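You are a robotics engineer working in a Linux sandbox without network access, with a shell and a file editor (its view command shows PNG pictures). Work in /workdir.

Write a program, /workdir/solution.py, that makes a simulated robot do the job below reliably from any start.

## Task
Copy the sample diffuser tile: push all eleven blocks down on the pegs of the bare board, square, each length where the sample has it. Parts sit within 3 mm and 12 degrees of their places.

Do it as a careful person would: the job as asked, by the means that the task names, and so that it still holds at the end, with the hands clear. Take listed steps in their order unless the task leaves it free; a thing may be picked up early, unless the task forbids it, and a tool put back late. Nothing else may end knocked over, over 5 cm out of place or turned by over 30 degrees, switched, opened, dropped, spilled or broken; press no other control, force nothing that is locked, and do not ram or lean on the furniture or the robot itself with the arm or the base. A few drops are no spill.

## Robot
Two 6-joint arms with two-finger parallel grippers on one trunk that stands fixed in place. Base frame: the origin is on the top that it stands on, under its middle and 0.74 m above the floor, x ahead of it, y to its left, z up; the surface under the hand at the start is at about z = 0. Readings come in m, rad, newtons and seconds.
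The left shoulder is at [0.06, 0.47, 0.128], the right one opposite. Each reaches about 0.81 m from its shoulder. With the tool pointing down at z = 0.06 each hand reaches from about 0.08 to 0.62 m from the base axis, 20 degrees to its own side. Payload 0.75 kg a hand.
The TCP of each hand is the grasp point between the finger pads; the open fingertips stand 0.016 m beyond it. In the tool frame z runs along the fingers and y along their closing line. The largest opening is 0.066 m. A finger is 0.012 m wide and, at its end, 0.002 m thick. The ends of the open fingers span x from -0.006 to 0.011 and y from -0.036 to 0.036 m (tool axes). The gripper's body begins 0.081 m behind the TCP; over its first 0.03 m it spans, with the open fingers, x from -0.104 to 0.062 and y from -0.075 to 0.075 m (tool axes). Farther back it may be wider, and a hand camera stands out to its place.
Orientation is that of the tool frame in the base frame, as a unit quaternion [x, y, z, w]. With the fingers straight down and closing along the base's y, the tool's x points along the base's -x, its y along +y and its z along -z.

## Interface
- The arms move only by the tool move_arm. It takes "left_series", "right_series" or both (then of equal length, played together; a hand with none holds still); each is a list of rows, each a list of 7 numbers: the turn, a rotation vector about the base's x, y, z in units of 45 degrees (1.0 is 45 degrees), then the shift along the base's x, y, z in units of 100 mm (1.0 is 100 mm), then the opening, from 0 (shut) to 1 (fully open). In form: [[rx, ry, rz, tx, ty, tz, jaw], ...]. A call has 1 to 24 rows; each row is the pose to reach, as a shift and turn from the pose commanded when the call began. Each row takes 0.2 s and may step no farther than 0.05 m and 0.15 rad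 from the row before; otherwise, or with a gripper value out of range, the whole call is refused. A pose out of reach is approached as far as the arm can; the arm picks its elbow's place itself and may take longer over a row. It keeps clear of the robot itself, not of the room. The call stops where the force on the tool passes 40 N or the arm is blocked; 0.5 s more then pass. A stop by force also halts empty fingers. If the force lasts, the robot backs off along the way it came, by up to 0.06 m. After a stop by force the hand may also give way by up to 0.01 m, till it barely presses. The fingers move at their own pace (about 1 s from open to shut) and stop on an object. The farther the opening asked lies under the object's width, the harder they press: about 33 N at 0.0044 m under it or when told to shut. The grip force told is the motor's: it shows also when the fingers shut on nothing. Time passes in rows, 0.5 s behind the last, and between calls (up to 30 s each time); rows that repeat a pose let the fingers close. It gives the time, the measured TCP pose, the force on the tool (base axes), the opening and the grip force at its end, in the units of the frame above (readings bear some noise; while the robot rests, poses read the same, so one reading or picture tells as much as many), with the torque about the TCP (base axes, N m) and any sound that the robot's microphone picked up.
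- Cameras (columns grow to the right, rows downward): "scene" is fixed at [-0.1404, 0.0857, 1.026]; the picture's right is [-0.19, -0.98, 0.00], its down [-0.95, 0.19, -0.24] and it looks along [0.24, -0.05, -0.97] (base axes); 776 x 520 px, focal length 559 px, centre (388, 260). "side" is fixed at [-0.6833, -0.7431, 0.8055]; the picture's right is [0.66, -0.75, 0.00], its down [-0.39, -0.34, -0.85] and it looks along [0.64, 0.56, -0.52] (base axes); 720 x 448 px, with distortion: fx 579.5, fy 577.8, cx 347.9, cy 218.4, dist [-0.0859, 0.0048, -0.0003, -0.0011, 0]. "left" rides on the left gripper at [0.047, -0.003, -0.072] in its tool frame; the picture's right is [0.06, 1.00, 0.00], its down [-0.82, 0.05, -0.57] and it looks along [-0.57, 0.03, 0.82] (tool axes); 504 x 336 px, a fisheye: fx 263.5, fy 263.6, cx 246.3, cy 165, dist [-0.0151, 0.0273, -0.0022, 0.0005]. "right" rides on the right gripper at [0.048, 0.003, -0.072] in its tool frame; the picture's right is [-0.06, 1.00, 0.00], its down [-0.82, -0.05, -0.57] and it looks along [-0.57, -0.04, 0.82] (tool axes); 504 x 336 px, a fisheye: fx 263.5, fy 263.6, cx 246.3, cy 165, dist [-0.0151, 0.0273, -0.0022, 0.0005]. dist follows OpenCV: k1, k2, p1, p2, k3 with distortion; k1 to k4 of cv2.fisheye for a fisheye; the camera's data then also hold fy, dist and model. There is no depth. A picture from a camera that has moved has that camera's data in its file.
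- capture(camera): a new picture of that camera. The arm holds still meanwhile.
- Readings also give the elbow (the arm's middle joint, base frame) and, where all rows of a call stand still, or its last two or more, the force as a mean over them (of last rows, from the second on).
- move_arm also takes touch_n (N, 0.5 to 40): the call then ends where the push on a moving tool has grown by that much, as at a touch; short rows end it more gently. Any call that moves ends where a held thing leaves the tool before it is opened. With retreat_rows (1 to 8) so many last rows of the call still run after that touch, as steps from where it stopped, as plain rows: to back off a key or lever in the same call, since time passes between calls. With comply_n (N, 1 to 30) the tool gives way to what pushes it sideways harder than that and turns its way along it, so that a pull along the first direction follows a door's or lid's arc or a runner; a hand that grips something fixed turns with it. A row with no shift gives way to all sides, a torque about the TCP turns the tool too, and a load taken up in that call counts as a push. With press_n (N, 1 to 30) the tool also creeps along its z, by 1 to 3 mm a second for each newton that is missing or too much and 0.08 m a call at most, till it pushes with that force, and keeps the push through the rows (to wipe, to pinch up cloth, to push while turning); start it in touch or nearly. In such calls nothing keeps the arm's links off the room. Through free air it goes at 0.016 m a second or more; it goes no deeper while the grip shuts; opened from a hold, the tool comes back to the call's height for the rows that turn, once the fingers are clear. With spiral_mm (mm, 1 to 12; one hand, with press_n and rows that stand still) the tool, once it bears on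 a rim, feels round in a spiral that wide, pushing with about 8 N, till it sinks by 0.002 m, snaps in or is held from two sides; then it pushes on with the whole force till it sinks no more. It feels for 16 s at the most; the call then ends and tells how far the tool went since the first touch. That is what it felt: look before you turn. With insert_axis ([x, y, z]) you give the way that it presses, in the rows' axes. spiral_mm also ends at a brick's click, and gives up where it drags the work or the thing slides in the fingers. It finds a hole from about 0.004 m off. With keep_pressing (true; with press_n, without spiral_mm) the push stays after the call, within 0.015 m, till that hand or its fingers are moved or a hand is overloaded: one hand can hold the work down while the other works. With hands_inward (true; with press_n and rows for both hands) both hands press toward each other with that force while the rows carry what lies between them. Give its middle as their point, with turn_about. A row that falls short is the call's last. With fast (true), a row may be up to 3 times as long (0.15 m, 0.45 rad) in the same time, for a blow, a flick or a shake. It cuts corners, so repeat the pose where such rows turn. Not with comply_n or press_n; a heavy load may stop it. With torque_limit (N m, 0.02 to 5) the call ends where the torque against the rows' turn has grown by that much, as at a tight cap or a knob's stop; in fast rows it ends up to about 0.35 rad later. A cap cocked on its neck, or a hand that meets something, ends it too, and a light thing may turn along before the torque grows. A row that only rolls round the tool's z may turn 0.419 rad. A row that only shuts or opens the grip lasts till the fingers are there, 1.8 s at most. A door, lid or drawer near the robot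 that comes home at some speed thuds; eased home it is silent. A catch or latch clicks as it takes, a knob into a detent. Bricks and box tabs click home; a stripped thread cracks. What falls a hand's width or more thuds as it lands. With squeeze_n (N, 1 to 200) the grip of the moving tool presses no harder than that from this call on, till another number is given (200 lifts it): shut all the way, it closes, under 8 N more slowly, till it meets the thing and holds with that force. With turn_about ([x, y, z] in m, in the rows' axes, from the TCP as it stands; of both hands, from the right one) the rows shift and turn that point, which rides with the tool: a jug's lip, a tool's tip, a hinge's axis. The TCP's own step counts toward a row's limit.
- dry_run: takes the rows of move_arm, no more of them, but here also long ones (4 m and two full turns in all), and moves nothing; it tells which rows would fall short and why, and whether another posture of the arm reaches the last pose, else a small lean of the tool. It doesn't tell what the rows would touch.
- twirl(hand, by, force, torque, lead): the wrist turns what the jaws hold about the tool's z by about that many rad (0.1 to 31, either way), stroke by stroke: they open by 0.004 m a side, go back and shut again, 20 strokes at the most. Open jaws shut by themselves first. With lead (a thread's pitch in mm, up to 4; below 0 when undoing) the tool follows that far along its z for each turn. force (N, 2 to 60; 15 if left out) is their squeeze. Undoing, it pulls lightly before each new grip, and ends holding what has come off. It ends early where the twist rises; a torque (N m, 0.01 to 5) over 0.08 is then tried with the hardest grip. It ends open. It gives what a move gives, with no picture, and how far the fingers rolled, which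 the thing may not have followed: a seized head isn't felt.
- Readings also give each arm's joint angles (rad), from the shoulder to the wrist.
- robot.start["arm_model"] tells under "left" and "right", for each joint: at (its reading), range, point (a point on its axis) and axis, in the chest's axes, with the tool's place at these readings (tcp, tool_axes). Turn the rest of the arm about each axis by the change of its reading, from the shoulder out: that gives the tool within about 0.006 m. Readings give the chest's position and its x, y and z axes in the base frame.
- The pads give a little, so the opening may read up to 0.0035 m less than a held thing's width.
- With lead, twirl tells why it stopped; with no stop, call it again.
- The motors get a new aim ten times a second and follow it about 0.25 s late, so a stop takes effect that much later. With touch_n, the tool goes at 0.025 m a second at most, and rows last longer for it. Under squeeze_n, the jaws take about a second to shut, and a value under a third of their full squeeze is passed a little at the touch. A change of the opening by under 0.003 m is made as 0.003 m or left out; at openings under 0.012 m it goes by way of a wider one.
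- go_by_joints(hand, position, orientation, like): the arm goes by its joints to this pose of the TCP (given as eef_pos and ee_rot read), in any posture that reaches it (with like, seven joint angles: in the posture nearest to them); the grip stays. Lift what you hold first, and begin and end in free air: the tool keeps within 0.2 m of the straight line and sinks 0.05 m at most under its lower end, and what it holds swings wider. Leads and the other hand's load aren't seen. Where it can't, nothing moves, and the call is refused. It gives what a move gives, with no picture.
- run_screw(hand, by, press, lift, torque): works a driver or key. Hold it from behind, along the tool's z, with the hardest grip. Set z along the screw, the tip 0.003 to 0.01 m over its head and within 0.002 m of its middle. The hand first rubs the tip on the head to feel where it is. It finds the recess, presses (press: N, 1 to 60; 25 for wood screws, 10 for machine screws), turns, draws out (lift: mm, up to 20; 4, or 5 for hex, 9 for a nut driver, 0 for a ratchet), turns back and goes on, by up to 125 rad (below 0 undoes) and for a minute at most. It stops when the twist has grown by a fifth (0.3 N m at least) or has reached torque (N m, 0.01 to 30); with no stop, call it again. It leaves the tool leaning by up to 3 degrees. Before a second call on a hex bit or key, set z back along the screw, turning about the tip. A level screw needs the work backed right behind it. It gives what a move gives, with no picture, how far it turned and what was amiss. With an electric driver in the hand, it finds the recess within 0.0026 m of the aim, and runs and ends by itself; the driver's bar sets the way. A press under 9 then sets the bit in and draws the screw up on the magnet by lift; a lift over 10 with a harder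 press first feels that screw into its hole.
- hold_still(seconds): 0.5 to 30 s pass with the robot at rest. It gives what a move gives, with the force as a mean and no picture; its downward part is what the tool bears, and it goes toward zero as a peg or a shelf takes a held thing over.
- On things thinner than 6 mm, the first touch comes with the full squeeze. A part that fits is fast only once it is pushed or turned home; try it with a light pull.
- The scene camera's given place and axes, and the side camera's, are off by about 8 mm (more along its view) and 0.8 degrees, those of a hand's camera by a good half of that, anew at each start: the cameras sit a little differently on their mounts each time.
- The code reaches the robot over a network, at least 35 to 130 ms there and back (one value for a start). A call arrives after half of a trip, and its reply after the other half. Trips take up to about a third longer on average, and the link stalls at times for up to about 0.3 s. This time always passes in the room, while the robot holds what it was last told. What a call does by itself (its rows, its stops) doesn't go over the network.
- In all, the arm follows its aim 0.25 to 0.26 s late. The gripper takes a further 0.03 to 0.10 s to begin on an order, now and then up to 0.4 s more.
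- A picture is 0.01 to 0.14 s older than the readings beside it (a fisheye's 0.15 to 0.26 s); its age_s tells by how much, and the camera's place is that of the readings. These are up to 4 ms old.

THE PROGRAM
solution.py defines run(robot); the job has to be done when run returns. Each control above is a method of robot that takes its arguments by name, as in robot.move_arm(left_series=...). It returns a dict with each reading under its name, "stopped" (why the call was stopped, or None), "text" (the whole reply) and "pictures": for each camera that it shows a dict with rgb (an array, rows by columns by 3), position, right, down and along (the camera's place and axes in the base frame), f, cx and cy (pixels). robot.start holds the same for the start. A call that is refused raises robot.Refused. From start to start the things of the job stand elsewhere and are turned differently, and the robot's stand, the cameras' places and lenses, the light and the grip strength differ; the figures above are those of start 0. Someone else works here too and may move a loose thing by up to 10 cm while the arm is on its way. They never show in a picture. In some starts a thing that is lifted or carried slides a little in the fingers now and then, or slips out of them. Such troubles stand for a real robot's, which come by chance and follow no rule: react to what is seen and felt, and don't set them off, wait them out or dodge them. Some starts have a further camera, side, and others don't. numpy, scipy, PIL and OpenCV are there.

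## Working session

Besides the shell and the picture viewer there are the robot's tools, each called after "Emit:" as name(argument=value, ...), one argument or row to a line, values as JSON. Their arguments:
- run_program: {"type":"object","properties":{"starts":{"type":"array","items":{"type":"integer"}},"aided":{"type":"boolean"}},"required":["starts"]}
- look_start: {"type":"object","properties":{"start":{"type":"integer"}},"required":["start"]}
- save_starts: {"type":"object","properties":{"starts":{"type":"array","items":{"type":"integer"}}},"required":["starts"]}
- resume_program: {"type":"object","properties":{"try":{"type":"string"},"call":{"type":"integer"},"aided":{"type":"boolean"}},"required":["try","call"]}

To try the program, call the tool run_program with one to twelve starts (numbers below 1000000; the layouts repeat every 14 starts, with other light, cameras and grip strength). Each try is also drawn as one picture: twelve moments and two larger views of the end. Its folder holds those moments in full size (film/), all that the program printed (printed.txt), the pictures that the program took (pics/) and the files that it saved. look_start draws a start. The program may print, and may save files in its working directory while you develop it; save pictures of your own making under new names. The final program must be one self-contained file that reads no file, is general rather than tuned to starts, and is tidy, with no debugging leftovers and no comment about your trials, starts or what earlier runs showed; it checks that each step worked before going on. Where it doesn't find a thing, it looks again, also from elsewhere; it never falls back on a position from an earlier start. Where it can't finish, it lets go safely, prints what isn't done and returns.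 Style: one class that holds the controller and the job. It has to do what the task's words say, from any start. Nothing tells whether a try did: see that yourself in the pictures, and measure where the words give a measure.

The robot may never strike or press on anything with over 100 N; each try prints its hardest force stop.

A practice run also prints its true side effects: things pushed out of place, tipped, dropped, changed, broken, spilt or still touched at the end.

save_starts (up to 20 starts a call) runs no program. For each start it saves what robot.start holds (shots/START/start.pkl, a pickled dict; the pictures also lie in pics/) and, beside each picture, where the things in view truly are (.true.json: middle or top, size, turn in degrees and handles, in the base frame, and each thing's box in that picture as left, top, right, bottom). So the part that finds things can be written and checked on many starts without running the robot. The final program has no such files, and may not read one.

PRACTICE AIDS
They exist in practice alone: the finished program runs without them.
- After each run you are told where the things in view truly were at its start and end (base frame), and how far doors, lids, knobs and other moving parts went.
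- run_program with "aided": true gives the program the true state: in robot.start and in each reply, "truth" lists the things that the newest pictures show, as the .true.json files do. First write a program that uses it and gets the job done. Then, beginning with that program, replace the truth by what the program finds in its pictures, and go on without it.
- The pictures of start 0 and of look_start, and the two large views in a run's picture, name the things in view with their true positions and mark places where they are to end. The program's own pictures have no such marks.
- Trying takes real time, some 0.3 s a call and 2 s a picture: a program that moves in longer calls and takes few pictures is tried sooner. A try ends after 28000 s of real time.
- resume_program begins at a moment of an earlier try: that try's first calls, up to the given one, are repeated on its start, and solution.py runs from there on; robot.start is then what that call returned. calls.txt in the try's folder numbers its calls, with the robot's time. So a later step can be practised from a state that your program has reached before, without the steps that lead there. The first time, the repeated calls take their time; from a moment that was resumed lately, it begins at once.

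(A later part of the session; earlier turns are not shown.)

```bash
cd /workdir; ls -R runs/003_start2 | head -60; cat runs/003_start2/printed.txt | head -170
```

```text
runs/003_start2:
calls.txt
film
film.png
log.pkl
pics
printed.txt
solution.py

runs/003_start2/film:
00_0s.png
01_5s.png
02_16s.png
03_22s.png
04_28s.png
05_38s.png
06_45s.png
07_55s.png
08_60s.png
09_66s.png
10_79s.png
11_79s.png

runs/003_start2/pics:
000_left.json
000_left.png
000_right.json
000_right.png
000_scene.json
000_scene.png
000_side.json
000_side.png
003_left.json
003_left.png
005_left.json
005_left.png
008_left.json
008_left.png
055_right.json
055_right.png
058_right.json
058_right.png
060_right.json
060_right.png
/workdir/runs/003_start2 ['Refused', 'start']
1 move_arm real 0.54 clock 1.0 stopped None []
   err [ 0.2  0.1 -0.4] [ 0.11 -0.   -0.  ] [1.8, -0.9, 1.3]
2 move_arm real 1.08 clock 3.2 stopped None []
   err [-2.2  3.  -3. ] [ 0.76 -0.47 -0.49] [-1.3, 2.0, -1.4]
clock: 3.2
left_eef_pos: [0.1558, 0.054, 0.217]
left_ee_rot: [-0.135, 0.991, 0.006, 0.005]
left_contact_force: [-1.3, 2.0, -1.4]
left_moment: [-0.02, 0.03, -0.03]
left_gripper_width: 0.066
left_grip_force: 0.1
left_joint angles: [1.349, 0.241, 0.0, 1.292, -0.01, 1.62, 1.618]
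left_elbow: [0.0881, 0.344, 0.4049]
right_eef_pos: [0.3948, -0.4697, 0.2023]
right_ee_rot: [-0.003, 1.0, 0.0, -0.009]
right_contact_force: [-0.1, 0.6, -0.5]
right_moment: [0.01, -0.03, -0.01]
right_gripper_width: 0.066
right_grip_force: 0.0
right_joint angles: [0.0, -0.065, 0.0, 1.733, 0.0, 1.492, -0.007]
right_elbow: [0.0998, -0.47, 0.431]
left joints allow a turn about the tool's z of: [4.538, -1.396]
chest position: [0.0001, -0.0001, 0.128]
chest axes: [[1.0, 0.0, 0.0], [0.0, 1.0, 0.0], [0.0, 0.0, 1.0]]
3 capture real 0.69 clock None stopped None ['left']
taken
{'stopped': None, 'taken': '', 'truth': [{'name': 'pegged diffuser board', 'centre': [0.158, 0.051, 0.015], 'size': [0.176, 0.138, 0.03], 'yaw': -74.0, 'tilt': 0, 'foot_top_z': [0.0, 0.03]}, {'name': 'medium diffuser block', 'centre': [0.027, 0.12, 0.028], 'size': [0.036, 0.036, 0.055], 'yaw': -117.0, 'tilt': 0, 'foot_top_z': [0.0, 0.055]}, {'name': 'short diffuser block', 'centre': [0.078, -0.257, 0.015], 'size': [0.036, 0.036, 0.03], 'yaw': -95.0, 'tilt': 0, 'foot_top_z': [0.0, 0.03]}, {'name': 'long diffuser block', 'centre': [0.123, -0.137, 0.04], 'size': [0.036, 0.036, 0.08], 'yaw': -109.0, 'tilt': 0, 'foot_top_z': [0.0, 0.08]}, {'name': 'short diffuser block', 'centre': [0.113, 0.313, 0.015], 'size': [0.036, 0.036, 0.03], 'yaw': -129.0, 'tilt': 0, 'foot_top_z': [0.0, 0.03]}, {'name': 'short diffuser block', 'centre': [0.145, -0.23, 0.015], 'size': [0.036, 0.036, 0.03], 'yaw': -96.0, 'tilt': 0, 'foot_top_z': [0.0, 0.03]}, {'name': 'extra long diffuser block', 'centre': [0.127, 0.243, 0.053], 'size': [0.036, 0.036, 0.105], 'yaw': -65.0, 'tilt': 0, 'foot_top_z': [0.0, 0.105]}, {'name': 'long diffuser block', 'centre': [0.239, 0.234, 0.04], 'size': [0.036, 0.036, 0.08], 'yaw': -72.0, 'tilt': 0, 'foot_top_z':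 [0.0, 0.08]}, {'name': 'long diffuser block', 'centre': [-0.021, -0.17, 0.04], 'size': [0.036, 0.036, 0.08], 'yaw': -73.0, 'tilt': 0, 'foot_top_z': [0.0, 0.08]}, {'name': 'short diffuser block', 'centre': [0.313, 0.28, 0.015], 'size': [0.036, 0.036, 0.03], 'yaw': -72.0, 'tilt': 0, 'foot_top_z': [0.0, 0.03]}, {'name': 'extra long diffuser block', 'centre': [0.191, -0.133, 0.053], 'size': [0.036, 0.036, 0.105], 'yaw': -81.0, 'tilt': 0, 'foot_top_z': [0.0, 0.105]}, {'name': 'medium diffuser block', 'centre': [0.163, -0.301, 0.028], 'size': [0.036, 0.036, 0.055], 'yaw': -83.0, 'tilt': 0, 'foot_top_z': [0.0, 0.055]}, {'name': 'sample diffuser tile', 'centre': [0.377, 0.121, 0.062], 'size': [0.176, 0.138, 0.123], 'yaw': -101.0, 'tilt': 0, 'foot_top_z': [0.0, 0.123]}, {'name': 'sample sign', 'centre': [0.49, -0.141, 0.107], 'size': [0.22, 0.153, 0.213], 'yaw': -103.0, 'tilt': 0, 'foot_top_z': [0.0, 0.213]}]}
4 move_arm real 0.54 clock 4.3 stopped None []
   err [ 2.9 -1.3  5.3] [-0.52 -0.42  0.33] [0.0, 0.4, 0.1]
5 capture real 0.56 clock None stopped None ['left']
6 move_arm real 0.53 clock 5.5 stopped None []
   err [0.2 0.1 0.4] [-0.24  0.08  0.55] [-0.6, -0.7, 0.8]
7 capture real 0.63 clock None stopped None ['left']
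8 move_arm real 0.41 clock 6.4 stopped None []
   step [1. 0. 0.] [-0.3  0.1 -1.3] [0.2, 1.1, 1.1]
9 move_arm real 0.40 clock 7.2 stopped None []
   step [1. 0. 0.] [ 0.1 -0.3 -0.7] [0.7, -0.5, 0.1]
10 move_arm real 0.38 clock 8.0 stopped None []
   step [1. 0. 0.] [ 0.   0.1 -0.2] [-0.7, -0.6, 0.2]
11 move_arm real 0.39 clock 8.8 stopped None []
   step [1. 0. 0.] [ 0.   0.  -0.3] [-0.7, 0.3, 0.5]
12 move_arm real 0.37 clock 9.6 stopped None []
   step [1. 0. 0.] [ 0.1  0.3 -0.1] [-0.4, 0.7, 0.2]
13 move_arm real 0.42 clock 10.5 stopped None []
   step [1. 0. 0.] [ 1.7  0.4 -0.7] [-0.4, 0.5, 0.9]
14 move_arm real 0.54 clock 11.3 stopped None []
   step [-1.  0.  0.] [ 0.   0.  -0.1] [-0.2, 0.9, 0.1]
15 move_arm real 0.40 clock 12.1 stopped None []
   step [-1.  0.  0.] [ 0.   0.  -0.1] [0.5, 0.3, 0.5]
16 move_arm real 0.38 clock 12.9 stopped None []
   step [-1.  0.  0.] [ 0.   0.1 -0.1] [-0.2, 1.2, 0.7]
17 move_arm real 0.40 clock 13.7 stopped None []
   step [-1.  0.  0.] [ 0.   0.1 -0.1] [-0.3, -0.3, 0.6]
18 move_arm real 0.39 clock 14.5 stopped None []
   step [-1.  0.  0.] [ 0.   0.  -0.1] [0.6, -0.9, 0.6]
19 move_arm real 0.41 clock 15.3 stopped None []
   step [-1.  0.  0.] [-1.2 -0.2  0. ] [0.6, -0.2, 0.4]
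20 move_arm real 0.41 clock 16.1 stopped None []
   step [0. 1. 0.] [-0.4  1.1 -1.1] [0.8, -1.5, -0.1]
21 move_arm real 0.58 clock 16.9 stopped None []
   step [0. 1. 0.] [-0.3  0.5 -0.6] [0.5, -1.1, 0.9]
22 move_arm real 0.50 clock 17.8 stopped None []
   step [0. 1. 0.] [-0.2  1.2 -1.2] [-0.3, -1.5, -0.2]
23 move_arm real 0.64 clock 18.6 stopped None []
   step [0. 1. 0.] [-0.1  0.4  0. ] [0.3, -1.6, 0.4]
24 move_arm real 0.39 clock 19.4 stopped None []
   step [0. 1. 0.] [-0.1  1.5 -1.3] [0.5, -3.1, -1.3]
25 move_arm real 0.39 clock 20.2 stopped None []
   step [0. 1. 0.] [-0.4  1.  -1.3] [0.0, -2.6, 0.8]
26 move_arm real 0.39 clock 21.1 stopped None []
   step [ 0. -1.  0.] [-0.1  0.4 -0.2] [0.4, -1.5, 0.4]
27 move_arm real 0.39 clock 21.9 stopped None []
   step [ 0. -1.  0.] [0.  0.  0.1] [-0.2, -0.8, -0.6]
28 move_arm real 0.55 clock 22.7 stopped None []
   step [ 0. -1.  0.] [-0.2  0.5 -0.1] [0.4, 1.1, -0.5]
29 move_arm real 0.43 clock 23.5 stopped None []
   step [ 0. -1.  0.] [ 0.  -0.9  1. ] [0.3, 1.7, -0.8]
30 move_arm real 0.42 clock 24.3 stopped None []
   step [ 0. -1.  0.] [ 0.5 -1.3  1.2] [-0.4, 2.5, 0.6]
31 move_arm real 0.40 clock 25.1 stopped None []
   step [ 0. -1.  0.] [ 0.1 -1.5  1.7] [-1.0, 2.9, -0.1]
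32 move_arm real 0.38 clock 25.9 stopped None []
   step [0. 0. 1.] [0.  0.1 0. ] [-0.7, 1.2, 0.3]
33 move_arm real 0.40 clock 26.7 stopped None []
   step [0. 0. 1.] [ 0.  -0.1  1.1] [-1.0, 1.9, 0.7]
34 move_arm real 0.38 clock 27.5 stopped None []
   step [0. 0. 1.] [0.  0.  0.3] [0.7, 2.0, -0.5]
35 move_arm real 0.51 clock 28.3 stopped None []
   step [0. 0. 1.] [-0.3  0.2  0.9] [-0.4, 2.6, -0.7]
36 move_arm real 0.40 clock 29.1 stopped None []
   step [0. 0. 1.] [-0.1  0.   0.2] [0.2, 2.0, -0.9]
37 move_arm real 0.38 clock 29.9 stopped None []
   step [0. 0. 1.] [0.1 0.1 0.2] [-1.1, 2.6, -0.2]
38 move_arm real 0.39 clock 30.7 stopped None []
   step [ 0.  0. -1.] [ 0.  -0.1  0.1] [0.1, 1.3, -0.6]
39 move_arm real 0.42 clock 31.5 stopped None []
   step [ 0.  0. -1.] [ 0.  -0.3  0.1] [-0.5, 1.1, -0.2]
40 move_arm real 0.41 clock 32.3 stopped None []
   step [ 0.  0. -1.] [-0.2 -0.5 -0.1] [-0.4, 1.2, -0.4]
41 move_arm real 0.40 clock 33.1 stopped None []
   step [ 0.  0. -1.] [ 0.1 -0.8  0.2] [0.7, 0.6, -0.2]
42 move_arm real 0.55 clock 33.9 stopped None []
   step [ 0.  0. -1.] [ 0.2 -0.7 -0.2] [0.8, 0.1, 1.6]
43 move_arm real 0.42 clock 34.8 stopped None []
   step [ 0.  0. -1.] [ 0.  -0.5 -0.1] [-0.2, 0.1, 0.8]
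44 move_arm real 0.78 clock 36.4 stopped None []
   err [-3.1 -1.6 -3.5] [ 0.42  0.29 -0.02] [-0.4, 3.5, -1.4]
45 move_arm real 0.97 clock 38.4 stopped None []
   err [ 3.4 -3.1  3.8] [-0.57  0.34  0.23] [0.8, -0.7, 1.4]
46 move_arm real 0.73 clock 39.4 stopped None []
   err [-0.6  0.6 -2.2] [ 0.   -0.    0.11] [-1.8, 1.1, -1.8]
47 move_arm real 1.78 clock 43.2 stopped None []
   err [ 3.8 -2.7  0.3] [-1.01 -1.07 -0.13] [-0.7, -2.2, 0.0]
clock: 43.2
left_eef_pos: [0.2528, 0.2979, 0.2835]
left_ee_rot: [0.0, 1.0, -0.005, -0.005]
left_contact_force: [1.4, -1.3, 0.5]
left_moment: [-0.02, -0.03, 0.02]
left_gripper_width: 0.066
left_grip_force: 0.1
left_joint angles: [0.717, -0.318, 0.0, 1.716, 0.016, 1.745, 0.719]
left_elbow: [0.0319, 0.494, 0.4321]
right_eef_pos: [0.1618, 0.0483, 0.2203]
right_ee_rot: [-0.138, 0.99, -0.01, 0.008]
right_contact_force: [-0.7, -2.2, 0.0]
right_moment: [0.01, -0.01, 0.04]
right_gripper_width: 0.066
right_grip_force: 0.0
right_joint angles: [1.384, 0.843, 0.0, 0.253, -0.024, 2.056, 1.096]
right_elbow: [0.1091, -0.2109, 0.283]
right hand out of reach, approached as far as the arm can: row 15 (row 15: the arm is stretched; short by 0.003 m and 0.0 rad)
right joints allow a turn about the tool's z of: [1.92, -4.014]
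chest position: [0.0001, -0.0001, 0.128]
chest axes: [[1.0, 0.0, 0.0], [0.0, 1.0, 0.0], [0.0, 0.0, 1.0]]
48 capture real 0.72 clock None stopped None ['right']
taken
{'stopped': None, 'taken': '', 'truth': [{'name': 'pegged diffuser board', 'centre': [0.158, 0.051, 0.015], 'size': [0.176, 0.138, 0.03], 'yaw': -74.0, 'tilt': 0, 'foot_top_z': [0.0, 0.03]}, {'name': 'medium diffuser block', 'centre': [0.027, 0.12, 0.028], 'size': [0.036, 0.036, 0.055], 'yaw': -117.0, 'tilt': 0, 'foot_top_z': [0.0, 0.055]}, {'name': 'short diffuser block', 'centre': [0.078, -0.257, 0.015], 'size': [0.036, 0.036, 0.03], 'yaw': -95.0, 'tilt': 0, 'foot_top_z': [0.0, 0.03]}, {'name': 'long diffuser block', 'centre': [0.123, -0.137, 0.04], 'size': [0.036, 0.036, 0.08], 'yaw': -109.0, 'tilt': 0, 'foot_top_z': [0.0, 0.08]}, {'name': 'short diffuser block', 'centre': [0.113, 0.313, 0.015], 'size': [0.036, 0.036, 0.03], 'yaw': -129.0, 'tilt': 0, 'foot_top_z': [0.0, 0.03]}, {'name': 'short diffuser block', 'centre': [0.145, -0.23, 0.015], 'size': [0.036, 0.036, 0.03], 'yaw': -96.0, 'tilt': 0, 'foot_top_z': [0.0, 0.03]}, {'name': 'extra long diffuser block', 'centre': [0.127, 0.243, 0.053], 'size': [0.036, 0.036, 0.105], 'yaw': -65.0, 'tilt': 0, 'foot_top_z': [0.0, 0.105]}, {'name': 'long diffuser block', 'centre': [0.239, 0.234, 0.04], 'size': [0.036, 0.036, 0.08], 'yaw': -72.0, 'tilt': 0, 'foot_top_z': [0.0, 0.08]}, {'name': 'long diffuser block', 'centre': [-0.021, -0.17, 0.04], 'size': [0.036, 0.036, 0.08], 'yaw': -73.0, 'tilt': 0, 'foot_top_z': [0.0, 0.08]}, {'name': 'short diffuser block', 'centre': [0.313, 0.28, 0.015], 'size': [0.036, 0.036, 0.03], 'yaw': -72.0, 'tilt': 0, 'foot_top_z': [0.0, 0.03]}, {'name': 'extra long diffuser block', 'centre': [0.191, -0.133, 0.053], 'size': [0.036, 0.036,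 0.105], 'yaw': -81.0, 'tilt': 0, 'foot_top_z': [0.0, 0.105]}, {'name': 'medium diffuser block', 'centre': [0.163, -0.301, 0.028], 'size': [0.036, 0.036, 0.055], 'yaw': -83.0, 'tilt': 0, 'foot_top_z': [0.0, 0.055]}, {'name': 'sample diffuser tile', 'centre': [0.377, 0.121, 0.062], 'size': [0.176, 0.138, 0.123], 'yaw': -101.0, 'tilt': 0, 'foot_top_z': [0.0, 0.123]}, {'name': 'offcuts carton', 'centre': [0.5, 0.458, 0.06], 'size': [0.24, 0.16, 0.12], 'yaw': -86.0, 'tilt': 0, 'foot_top_z': [0.0, 0.12]}, {'name': 'sample sign', 'centre': [0.49, -0.141, 0.107], 'size': [0.22, 0.153, 0.213], 'yaw': -103.0, 'tilt': 0, 'foot_top_z': [0.0, 0.213]}]}
49 move_arm real 0.68 clock 44.6 stopped None []
   err [  0.9  -2.9 -14.5] [-1.67  0.34  0.1 ] [0.6, 5.7, 0.4]
50 capture real 0.98 clock None stopped None ['right']
51 move_arm real 0.47 clock 45.6 stopped None []
   err [ 0.1 -0.5  3.9] [ 0.6  -0.15  0.21] [2.5, 4.9, -0.1]
52 capture real 0.75 clock None stopped None ['right']
53 move_arm real 0.46 clock 46.5 stopped None []
   step [1. 0. 0.] [-0.2 -0.1 -0.8] [0.9, 4.5, -0.5]
54 move_arm real 0.48 clock 47.3 stopped None []
   step [1. 0. 0.] [0.  0.1 0.1] [0.3, 3.4, -0.1]
55 move_arm real 0.42 clock 48.1 stopped None []
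   step [1. 0. 0.] [0.  0.1 0.1] [0.9, 3.7, -0.2]
56 move_arm real 0.43 clock 48.9 stopped None []
   step [1. 0. 0.] [0.  0.  0.2] [-0.6, 2.1, -0.1]
57 move_arm real 0.41 clock 49.7 stopped None []
   step [1. 0. 0.] [0.  0.  0.1] [0.5, 1.2, -1.1]
58 move_arm real 0.73 clock 50.5 stopped None []
   step [1. 0. 0.] [ 1.7 -0.3  0. ] [-0.1, 1.0, -0.5]
59 move_arm real 0.45 clock 51.3 stopped None []
   step [-1.  0.  0.] [0.  0.  0.2] [0.6, 3.8, 0.4]
60 move_arm real 0.55 clock 52.3 stopped None []
   step [-1.  0.  0.] [ 0.1 -0.1  0.1] [0.0, 2.6, 0.3]
61 move_arm real 0.41 clock 53.1 stopped None []
   step [-1.  0.  0.] [0.  0.3 0.1] [0.7, 1.3, -0.3]
62 move_arm real 0.43 clock 53.9 stopped None []
   step [-1.  0.  0.] [ 0.  -0.1  0.1] [0.6, 3.9, -0.2]
63 move_arm real 0.43 clock 54.7 stopped None []
   step [-1.  0.  0.] [-0.1 -0.1  0. ] [1.0, 2.8, -0.6]
64 move_arm real 0.58 clock 55.5 stopped None []
   step [-1.  0.  0.] [-0.4  0.2  0.2] [0.8, 3.3, -0.3]
65 move_arm real 0.40 clock 56.4 stopped None []
   step [0. 1. 0.] [-0.6  0.1  0. ] [1.2, 1.2, -0.3]
```

View /workdir/runs/003_start2/film.png

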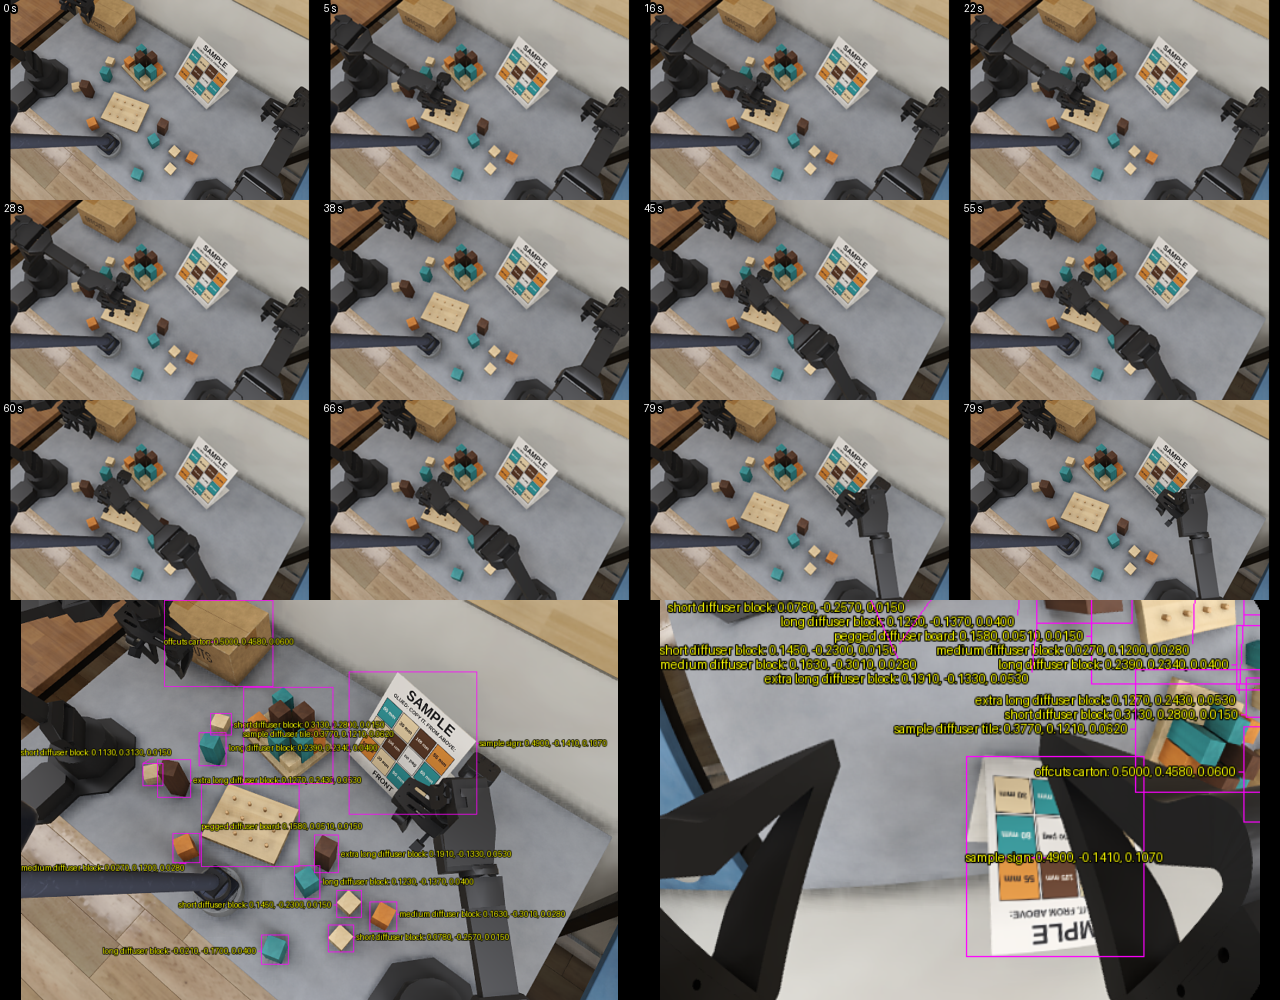

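```bash
cd /workdir; python3 - <<'E'
import cv2,numpy as np,pickle
L=pickle.load(open('runs/003_start2/log.pkl','rb'))
ims=[]
for n,kw,rep in L:
    if n=='capture':
        p=rep['pictures'][kw['camera']]
        print({k:v for k,v in p.items() if k!='rgb'})
        ims.append(p['rgb'][:,:,::-1])
cv2.imwrite('tmp/a.png',np.vstack([np.hstack(ims[:3]),np.hstack(ims[3:])]))
cv2.imwrite('tmp/b.png',cv2.resize(ims[2],None,fx=3,fy=3,interpolation=cv2.INTER_CUBIC))
print(L[2][2].keys())
E
head -20 runs/003_start2/calls.txt; sed -n 175,260p runs/003_start2/printed.txt | cut -c1-200 | tail -30
```

```text
{'position': array([0.1115, 0.0364, 0.2874]), 'right': array([-0.3251,  0.9456,  0.009 ]), 'down': array([0.7677, 0.2583, 0.5864]), 'along': array([ 0.5523,  0.1976, -0.81  ]), 'f': 263.5, 'cx': 246.3, 'cy': 165.0, 'fy': 263.6, 'dist': array([-0.0151,  0.0273, -0.0022,  0.0005]), 'model': 'fisheye', 'age_s': 0.205}
{'position': array([0.0967, 0.0335, 0.2153]), 'right': array([-0.338 ,  0.941 , -0.0104]), 'down': array([0.765 , 0.2813, 0.5794]), 'along': array([ 0.5482,  0.1879, -0.815 ]), 'f': 263.5, 'cx': 246.3, 'cy': 165.0, 'fy': 263.6, 'dist': array([-0.0151,  0.0273, -0.0022,  0.0005]), 'model': 'fisheye', 'age_s': 0.205}
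{'position': array([0.0946, 0.0345, 0.1608]), 'right': array([-0.3407,  0.9401, -0.0046]), 'down': array([0.7684, 0.2813, 0.5748]), 'along': array([ 0.5418,  0.1924, -0.8182]), 'f': 263.5, 'cx': 246.3, 'cy': 165.0, 'fy': 263.6, 'dist': array([-0.0151,  0.0273, -0.0022,  0.0005]), 'model': 'fisheye', 'age_s': 0.196}
{'position': array([0.1132, 0.0392, 0.2921]), 'right': array([-0.2148,  0.9766, -0.0147]), 'down': array([0.7866, 0.1819, 0.5901]), 'along': array([ 0.579 ,  0.1152, -0.8072]), 'f': 263.5, 'cx': 246.3, 'cy': 165.0, 'fy': 263.6, 'dist': array([-0.0151,  0.0273, -0.0022,  0.0005]), 'model': 'fisheye', 'age_s': 0.193}
{'position': array([0.0918, 0.0388, 0.1968]), 'right': array([-0.2197,  0.9752, -0.0277]), 'down': array([0.8013, 0.1966, 0.5651]), 'along': array([ 0.5565,  0.102 , -0.8246]), 'f': 263.5, 'cx': 246.3, 'cy': 165.0, 'fy': 263.6, 'dist': array([-0.0151,  0.0273, -0.0022,  0.0005]), 'model': 'fisheye', 'age_s': 0.207}
{'position': array([0.0906, 0.039 , 0.1645]), 'right': array([-0.2205,  0.9754,  0.0083]), 'down': array([0.7961, 0.175 , 0.5794]), 'along': array([ 0.5637,  0.1345, -0.815 ]), 'f': 263.5, 'cx': 246.3, 'cy': 165.0, 'fy': 263.6, 'dist': array([-0.0151,  0.0273, -0.0022,  0.0005]), 'model': 'fisheye', 'age_s': 0.211}
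dict_keys(['stopped', 'text', 'clock', 'left_eef_pos', 'left_ee_rot', 'left_contact_force', 'left_moment', 'left_gripper_width', 'left_grip_force', 'left_joint angles', 'left_elbow', 'right_eef_pos', 'right_ee_rot', 'right_contact_force', 'right_moment', 'right_gripper_width', 'right_grip_force', 'right_joint angles', 'right_elbow', "left joints allow a turn about the tool's z of", 'chest position', 'chest axes', 'truth', 'pictures'])
1 1.0 s move_arm
2 3.2 s move_arm
3 3.3 s capture
4 4.3 s move_arm
5 4.5 s capture
6 5.5 s move_arm
7 5.6 s capture
8 6.4 s move_arm
9 7.2 s move_arm
10 8.0 s move_arm
11 8.8 s move_arm
12 9.6 s move_arm
13 10.5 s move_arm
14 11.3 s move_arm
15 12.1 s move_arm
16 12.9 s move_arm
17 13.7 s move_arm
18 14.5 s move_arm
19 15.3 s move_arm
20 16.1 s move_arm
76 move_arm real 0.45 clock 65.2 stopped None []
   step [ 0. -1.  0.] [-0.5 -1.7 -3.9] [0.1, 4.8, 1.2]
77 move_arm real 0.44 clock 66.0 stopped None []
   step [0. 0. 1.] [-0.3 -1.   0.3] [1.6, 0.8, 0.2]
78 move_arm real 0.59 clock 66.8 stopped None []
   step [0. 0. 1.] [-0.1 -0.3  0.2] [0.7, 2.6, -0.3]
79 move_arm real 0.44 clock 67.6 stopped None []
   step [0. 0. 1.] [-0.1 -0.3  0.6] [0.7, 1.9, -0.9]
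80 move_arm real 0.41 clock 68.4 stopped None []
   step [0. 0. 1.] [-0.1 -0.4  0.5] [0.9, -0.1, -0.9]
81 move_arm real 0.40 clock 69.2 stopped None []
   step [0. 0. 1.] [-0.2 -0.4  0.2] [0.4, -0.1, -1.1]
82 move_arm real 0.39 clock 70.0 stopped None []
   step [0. 0. 1.] [0.  0.3 1.2] [0.6, 0.4, -2.3]
83 move_arm real 0.38 clock 70.8 stopped None []
   step [ 0.  0. -1.] [0.  0.4 0.5] [0.4, 0.4, -0.9]
84 move_arm real 0.42 clock 71.7 stopped None []
   step [ 0.  0. -1.] [0.1 0.4 0.2] [0.7, 1.5, 0.3]
85 move_arm real 0.54 clock 72.5 stopped None []
   step [ 0.  0. -1.] [0.  0.5 0.2] [0.2, 2.5, 0.6]
86 move_arm real 0.41 clock 73.4 stopped None []
   step [ 0.  0. -1.] [0.  0.4 0.1] [0.6, 3.7, 0.1]
87 move_arm real 0.46 clock 74.2 stopped None []
   step [ 0.  0. -1.] [0.  0.1 0.3] [0.2, 3.2, -1.1]
88 move_arm real 0.49 clock 75.0 stopped None []
   step [ 0.  0. -1.] [ 0.   0.3 -0.5] [0.8, 3.3, -0.2]
89 move_arm real 0.89 clock 76.4 stopped None []
   err [ -8.4   2.7 -32.4] [ 1.3  -0.16 -0.49] [-0.1, -2.5, 0.0]
90 move_arm real 1.32 clock 79.3 stopped None []
   err [3.5 1.8 3.1] [0.23 0.34 0.23] [0.2, 1.3, 1.1]
```

View /workdir/tmp/a.png

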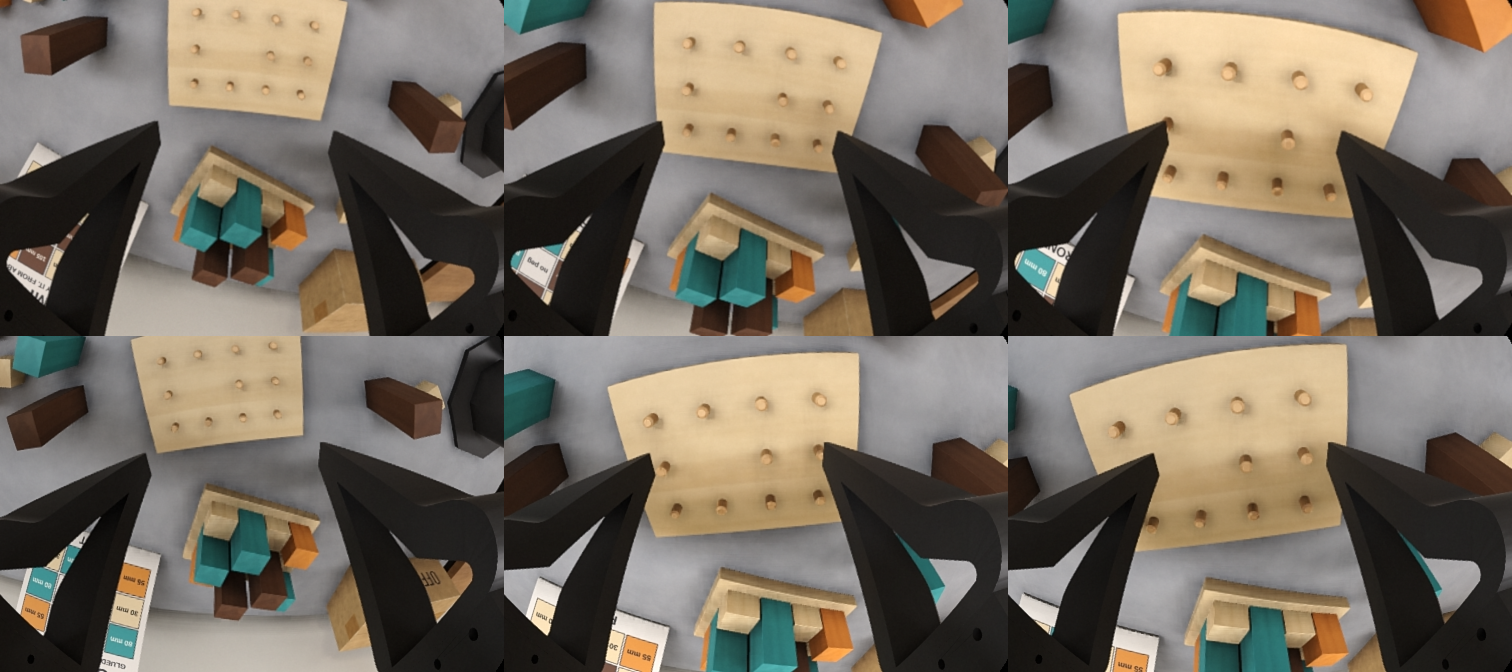

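View /workdir/tmp/b.png

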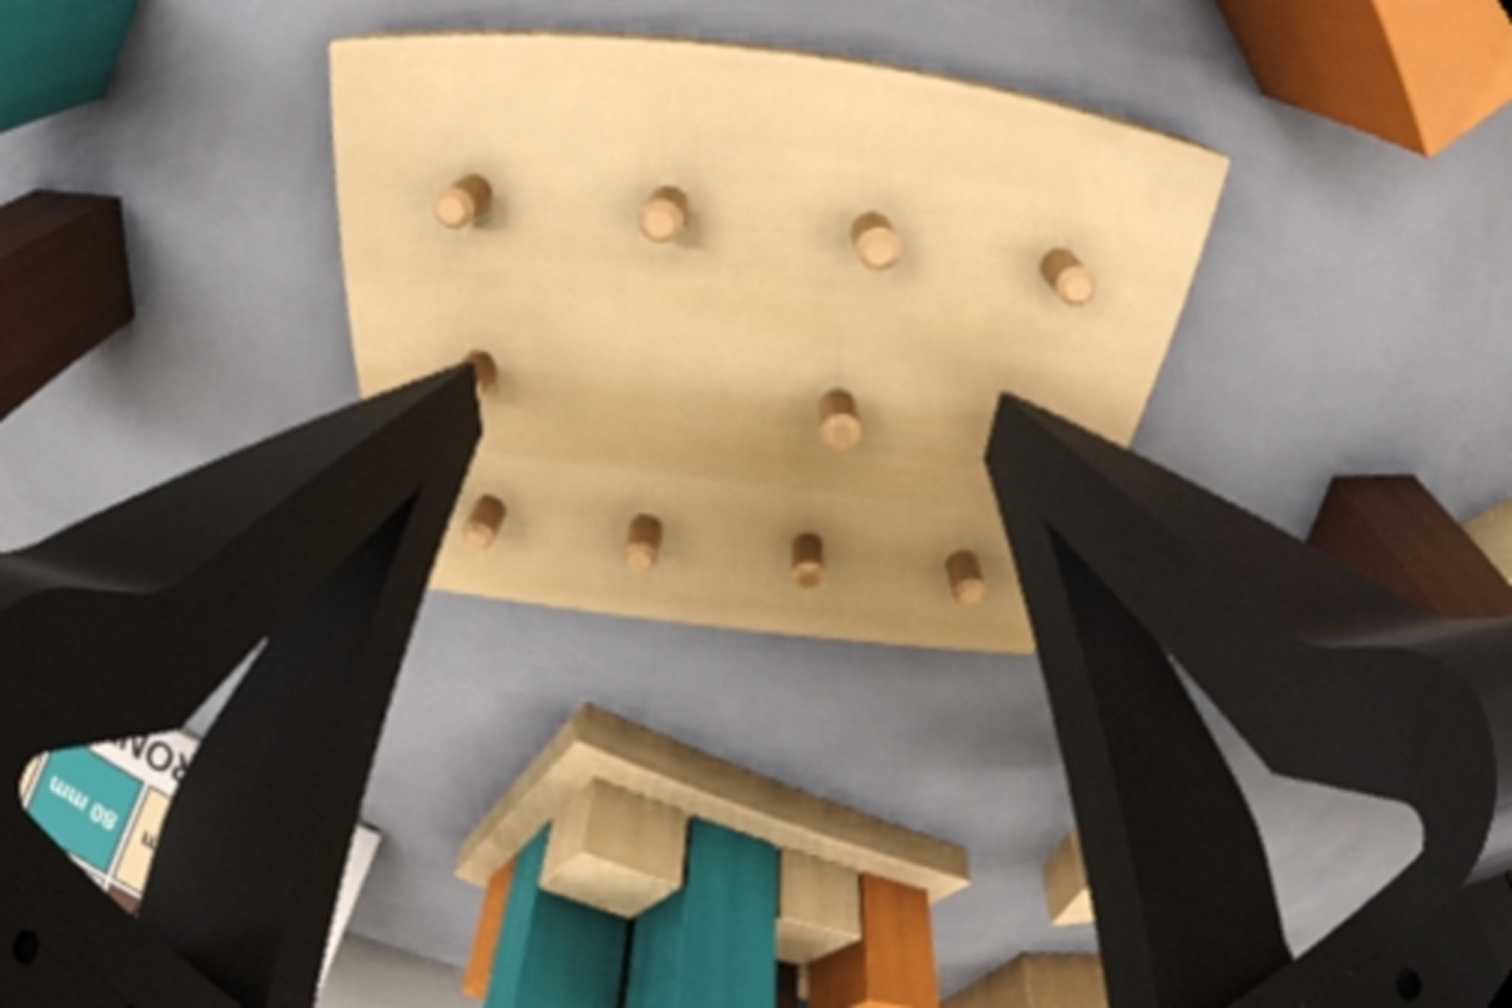

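```bash
mkdir -p /workdir/dev; cd /workdir/dev; cat > v0.py <<'E'
import numpy as np, cv2, itertools
from types import SimpleNamespace as NS
from scipy.spatial.transform import Rotation as Rot

def rv(v): return Rot.from_rotvec(v).as_matrix()
def lg(R): return Rot.from_matrix(R).as_rotvec()
def rz(a): return rv([0,0,a])
def pose(R=np.eye(3),t=(0,0,0)):
    T=np.eye(4);T[:3,:3]=R;T[:3,3]=t;return T
def inv(T): return pose(T[:3,:3].T,-T[:3,:3].T@T[:3,3])
def app(T,X): return np.asarray(X)@T[:3,:3].T+T[:3,3]
def campose(p):
    R=np.array([p['right'],p['down'],p['along']]).T
    u,_,v=np.linalg.svd(R)
    return pose(u@v,p['position'])
def proj(p,X):
    x,y,z=X[...,0],X[...,1],X[...,2]
    m=p.get('model')
    if m=='fisheye':
        r=np.hypot(x,y)+1e-12; th=np.arctan2(r,z); k=p['dist']; t2=th*th
        s=th*(1+t2*(k[0]+t2*(k[1]+t2*(k[2]+t2*k[3]))))/r
        a,b=x*s,y*s
    else:
        a,b=x/z,y/z
        if m=='radial':
            k1,k2,p1,p2,k3=p['dist'];r2=a*a+b*b;s=1+r2*(k1+r2*(k2+r2*k3))
            a,b=a*s+2*p1*a*b+p2*(r2+2*a*a),b*s+p1*(r2+2*b*b)+2*p2*a*b
    return np.stack([p['f']*a+p['cx'],p.get('fy',p['f'])*b+p['cy']],-1)
def unproj(p,uv):
    uv=np.asarray(uv,float)
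    a=(uv[...,0]-p['cx'])/p['f'];b=(uv[...,1]-p['cy'])/p.get('fy',p['f'])
    if p.get('model')=='fisheye':
        d=np.hypot(a,b)+1e-12;th=d.copy();k=p['dist']
        for _ in range(8):
            t2=th*th; th=d/(1+t2*(k[0]+t2*(k[1]+t2*(k[2]+t2*k[3]))))
        return np.stack([a/d*np.sin(th),b/d*np.sin(th),np.cos(th)],-1)
    v=np.stack([a,b,np.ones_like(a)],-1)
    return v/np.linalg.norm(v,axis=-1,keepdims=True)
def tool(rep,h): return pose(Rot.from_quat(rep[h+'_ee_rot']).as_matrix(),rep[h+'_eef_pos'])
E
cat > t1.py <<'E'
from v0 import *
import pickle
from scipy.optimize import least_squares
L=pickle.load(open('../runs/003_start2/log.pkl','rb'))
# hand-picked peg tops + corners in the 3rd picture
p=[r['pictures']['left'] for n,k,r in L if n=='capture' and k['camera']=='left'][2]
uv=np.array([(455,208),(661,221),(878,247),(1075,287),(842,432),(481,534),(641,556),(808,572),(968,591),(329,42),(1229,157)])/3-1/3
P=0.038
def X(P,h=0.03): return np.array([(-P,-1.5*P,h),(-P,-.5*P,h),(-P,.5*P,h),(-P,1.5*P,h),(0,.5*P,h),(P,-1.5*P,h),(P,-.5*P,h),(P,.5*P,h),(P,1.5*P,h),(-.069,-.088,.018),(-.069,.088,.018)])
B=pose(rz(np.radians(16)),(0.158,0.051,0))
C=campose(p)
def res(x):
    Cc=pose(rv(x[:3])@C[:3,:3],C[:3,3]+x[3:6])
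    return (proj(p,app(inv(Cc)@B,X(x[6])))-uv).ravel()
r=least_squares(res,[0]*6+[0.038]); print(np.degrees(r.x[:3]),r.x[3:]*1000,np.round(r.fun,2))
print(inv(tool(L[6][2],'left'))@C)
E
python3 t1.py
```

```text
[-1.52666045 -2.13243124  2.46054697] [-12.02288915  -9.42413613   1.71463518  38.06111331] [-0.27  0.25 -0.1   0.36 -0.06  0.75  0.12 -0.34 -0.42 -0.29 -0.53  0.12
  0.09 -0.43  0.46  0.56  0.24 -0.47  0.52 -0.48  0.01 -0.16]
[[ 0.05877968 -0.81520096 -0.57618776  0.04670199]
 [ 0.9982704   0.04861991  0.03305001 -0.00374934]
 [ 0.0010718  -0.57713386  0.81664886 -0.07026768]
 [ 0.          0.          0.          1.        ]]
```

```bash
cd /workdir/dev; cat > t2.py <<'E'
from v0 import *
import pickle,json
np.set_printoptions(precision=2,suppress=True,linewidth=200)
for s in range(14):
    d=pickle.load(open(f'../shots/{s}/start.pkl','rb'))
    p=d['pictures']['scene'];C=campose(p)
    im=cv2.GaussianBlur(p['rgb'].astype(np.float32),(0,0),0.8)
    L=np.log(im+4)
    g=np.array([(x,y,0) for x in np.arange(0,.4,.01) for y in np.arange(-.35,.35,.01)])
    uv=proj(p,app(inv(C),g)).round().astype(int)
    ok=(uv[:,0]>=0)&(uv[:,0]<776)&(uv[:,1]>=0)&(uv[:,1]<520)
    ref=np.median(L[uv[ok,1],uv[ok,0]],0)
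    T=json.load(open(f'../shots/{s}/pics/000_scene.true.json'))['things']
    out={}
    for t in T:
        if 'block' in t['name'] or 'board' in t['name']:
            X=np.array(t['centre']);X[2]=t['foot_top_z'][1]
            u,v=proj(p,app(inv(C),X)).round().astype(int)
            c=L[v,u]-ref
            out.setdefault(t['name'][:4],[]).append([c[0]-c[1],c[1]-c[2],c.mean()])
    print(s,np.exp(ref).round(),{k:np.median(v,0) for k,v in sorted(out.items())})
E
python3 t2.py
```

```text
0 [116. 108. 101.] {'extr': array([ 0.3 ,  0.24, -0.52], dtype=float32), 'long': array([-0.71,  0.01, -0.23], dtype=float32), 'medi': array([ 0.35,  0.67, -0.16], dtype=float32), 'pegg': array([0.07, 0.21, 0.2 ], dtype=float32), 'shor': array([0.01, 0.17, 0.26], dtype=float32)}
1 [194. 178. 166.] {'extr': array([ 0.35,  0.24, -0.65], dtype=float32), 'long': array([-0.56, -0.  , -0.06], dtype=float32), 'medi': array([ 0.25,  0.48, -0.04], dtype=float32), 'pegg': array([0.06, 0.21, 0.18], dtype=float32), 'shor': array([0.  , 0.17, 0.23], dtype=float32)}
2 [138. 143. 148.] {'extr': array([ 0.33,  0.22, -0.69], dtype=float32), 'long': array([-0.73, -0.  , -0.17], dtype=float32), 'medi': array([ 0.43,  0.68, -0.11], dtype=float32), 'pegg': array([0.14, 0.27, 0.21], dtype=float32), 'shor': array([0.12, 0.25, 0.27], dtype=float32)}
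3 [178. 172. 161.] {'extr': array([ 0.31,  0.23, -0.7 ], dtype=float32), 'long': array([-0.62, -0.01, -0.16], dtype=float32), 'medi': array([ 0.43,  0.75, -0.22], dtype=float32), 'pegg': array([0.06, 0.23, 0.26], dtype=float32), 'shor': array([0.06, 0.23, 0.26], dtype=float32)}
4 [193. 186. 177.] {'extr': array([ 0.33,  0.23, -0.64], dtype=float32), 'long': array([-0.62,  0.  , -0.18], dtype=float32), 'medi': array([ 0.23,  0.47, -0.02], dtype=float32), 'pegg': array([-0.01,  0.18,  0.24], dtype=float32), 'shor': array([0.02, 0.19, 0.22], dtype=float32)}
5 [158. 158. 146.] {'extr': array([ 0.03,  0.01, -0.05], dtype=float32), 'long': array([-0.21, -0.01, -0.03], dtype=float32), 'medi': array([ 0.22,  0.27, -0.23], dtype=float32), 'pegg': array([0.1 , 0.22, 0.29], dtype=float32), 'shor': array([ 0.02,  0.06, -0.06], dtype=float32)}
6 [167. 161. 148.] {'extr': array([ 0.34,  0.25, -0.69], dtype=float32), 'long': array([-0.64,  0.  , -0.12], dtype=float32), 'medi': array([ 0.39,  0.69, -0.18], dtype=float32), 'pegg': array([0.1 , 0.23, 0.25], dtype=float32), 'shor': array([0.09, 0.22, 0.26], dtype=float32)}
7 [172. 171. 166.] {'extr': array([ 0.34,  0.24, -0.68], dtype=float32), 'long': array([-0.69, -0.  , -0.19], dtype=float32), 'medi': array([ 0.35,  0.54, -0.1 ], dtype=float32), 'pegg': array([0.12, 0.26, 0.16], dtype=float32), 'shor': array([0.11, 0.24, 0.22], dtype=float32)}
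8 [173. 165. 152.] {'extr': array([ 0.31,  0.21, -0.69], dtype=float32), 'long': array([-0.64, -0.01, -0.12], dtype=float32), 'medi': array([ 0.39,  0.64, -0.11], dtype=float32), 'pegg': array([0.12, 0.25, 0.24], dtype=float32), 'shor': array([0.08, 0.17, 0.2 ], dtype=float32)}
9 [186. 183. 177.] {'extr': array([ 0.23,  0.17, -0.55], dtype=float32), 'long': array([-0.23,  0.01, -0.45], dtype=float32), 'medi': array([ 0.28,  0.45, -0.15], dtype=float32), 'pegg': array([0.1 , 0.25, 0.18], dtype=float32), 'shor': array([ 0.03,  0.1 , -0.29], dtype=float32)}
10 [154. 153. 153.] {'extr': array([ 0.33,  0.25, -0.84], dtype=float32), 'long': array([-0.69,  0.02, -0.29], dtype=float32), 'medi': array([ 0.53,  0.75, -0.71], dtype=float32), 'pegg': array([0.12, 0.26, 0.24], dtype=float32), 'shor': array([ 0.15,  0.28, -0.14], dtype=float32)}
11 [139. 133. 125.] {'extr': array([ 0.3 ,  0.21, -0.56], dtype=float32), 'long': array([-0.65, -0.01, -0.08], dtype=float32), 'medi': array([ 0.38,  0.64, -0.11], dtype=float32), 'pegg': array([0.12, 0.27, 0.25], dtype=float32), 'shor': array([0.09, 0.2 , 0.24], dtype=float32)}
12 [157. 152. 143.] {'extr': array([ 0.01, -0.  , -0.11], dtype=float32), 'long': array([-0.  , -0.01, -0.01], dtype=float32), 'medi': array([ 0.01, -0.  , -0.06], dtype=float32), 'pegg': array([0.11, 0.24, 0.29], dtype=float32), 'shor': array([ 0.05,  0.1 , -0.06], dtype=float32)}
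13 [133. 153. 152.] {'extr': array([ 0.3 ,  0.2 , -0.58], dtype=float32), 'long': array([-0.57, -0.01, -0.08], dtype=float32), 'medi': array([ 0.37,  0.59, -0.05], dtype=float32), 'pegg': array([0.11, 0.24, 0.23], dtype=float32), 'shor': array([0.11, 0.24, 0.23], dtype=float32)}
```

```bash
cd /workdir/dev; cat > v1.py <<'E'
from v0 import *
PITCH=0.038; SIDE=0.036; THICK=0.018; PEG_TOP=0.030; PEG_R=0.004
LENGTH={'beige':0.030,'orange':0.055,'teal':0.080,'brown':0.105}
# chroma (R-G, G-B in logs) from, to; its spread; brightness from, to
PAINT={'grey':((-0.01,-0.03),(0.02,0.03),0.045,-0.9,0.5),
       'beige':((0.04,0.17),(0.20,0.45),0.045,-1.1,0.7),
       'orange':((0.25,0.47),(0.65,0.95),0.07,-1.3,0.3),
       'brown':((0.25,0.17),(0.52,0.36),0.055,-2.4,-0.3),
       'teal':((-0.4,0.0),(-1.4,0.02),0.09,-2.0,0.3),
       'dark':((-0.02,-0.03),(0.06,0.08),0.075,-4,-0.9)}
KINDS=list(PAINT)
def lookup(im,uv):
    uv=np.asarray(uv,np.float32); sh=uv.shape[:-1]
    f=uv.reshape(-1,2); n=len(f)
    pad=-n%512
    f=np.concatenate([f,np.zeros((pad,2),np.float32)]).reshape(-1,512,2)
    out=cv2.remap(im,f[...,0],f[...,1],cv2.INTER_LINEAR,borderMode=cv2.BORDER_REPLICATE)
    return out.reshape((-1,)+im.shape[2:])[:n].reshape(sh+im.shape[2:])
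def inside(view,uv,m=0):
    h,w=view.rgb.shape[:2]
    return (uv[...,0]>=m)&(uv[...,0]<=w-1-m)&(uv[...,1]>=m)&(uv[...,1]<=h-1-m)
def make_view(p):
    v=NS(p=p,T=campose(p),rgb=cv2.GaussianBlur(p['rgb'].astype(np.float32),(0,0),0.6))
    L=np.log(cv2.GaussianBlur(p['rgb'].astype(np.float32),(0,0),0.9)+5)
    F=np.stack([L[...,0]-L[...,1],L[...,1]-L[...,2],L.mean(-1)],-1)
    g=np.array([(x,y,0) for x in np.arange(-.06,.56,.006) for y in np.arange(-.5,.5,.006)])
    Xc=app(inv(v.T),g); uv=proj(p,Xc); ok=inside(v,uv,2)&(Xc[:,2]>0)
    f=lookup(F,uv[ok])
    f=f[(np.abs(f[:,0])<0.25)&(np.abs(f[:,1])<0.22)&(f[:,2]>np.percentile(f[:,2],90)-0.8)]
    H,e0,e1=np.histogram2d(f[:,0],f[:,1],40,[[-.25,.25]]*2)
    i,j=np.unravel_index(cv2.GaussianBlur(H,(0,0),1.2).argmax(),H.shape)
    v.white=np.median(f[np.hypot(f[:,0]-e0[i]-.006,f[:,1]-e1[j]-.006)<0.035],0)
    v.F=F=F-v.white
    like={}
    for k,(a,b,s,lo,hi) in PAINT.items():
        a=np.float32(a);d=np.float32(b)-a
        t=np.clip((F[...,:2]-a)@d/(d@d),0,1)
        e=((F[...,:2]-a-t[...,None]*d)**2).sum(-1)/s**2+((F[...,2]-np.clip(F[...,2],lo,hi))/0.15)**2
        like[k]=1/(1+e/4)**3
    tot=sum(like.values())+0.03
    v.prob={k:(x/tot).astype(np.float32) for k,x in like.items()}
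    return v
def show_prob(v):
    col={'grey':(128,128,128),'beige':(150,230,255),'orange':(0,128,255),'brown':(0,0,200),'teal':(200,200,0),'dark':(120,0,80)}
    return sum(v.prob[k][...,None]*np.float32(c) for k,c in col.items()).astype(np.uint8)
E
cat > t3.py <<'E'
from v1 import *
import pickle,time
L=pickle.load(open('../runs/003_start2/log.pkl','rb'))
ps=[r['pictures'][k['camera']] for n,k,r in L if n=='capture']
ps=[ps[0],ps[2],ps[5]]
for s in range(1,10):
    ps.append(pickle.load(open(f'../shots/{s}/start.pkl','rb'))['pictures']['left' if s%2 else 'right'])
t=time.time();ims=[show_prob(make_view(p)) for p in ps];print(time.time()-t)
cv2.imwrite('../tmp/a.png',np.vstack([np.hstack(ims[i:i+3]) for i in (0,3,6,9)]))
ims=[show_prob(make_view(pickle.load(open(f'../shots/{s}/start.pkl','rb'))['pictures']['scene'])) for s in (0,1,4,13)]
cv2.imwrite('../tmp/b.png',np.vstack([np.hstack(ims[i:i+2]) for i in (0,2)]))
E
python3 t3.py
```

```text
1.046593427658081
```

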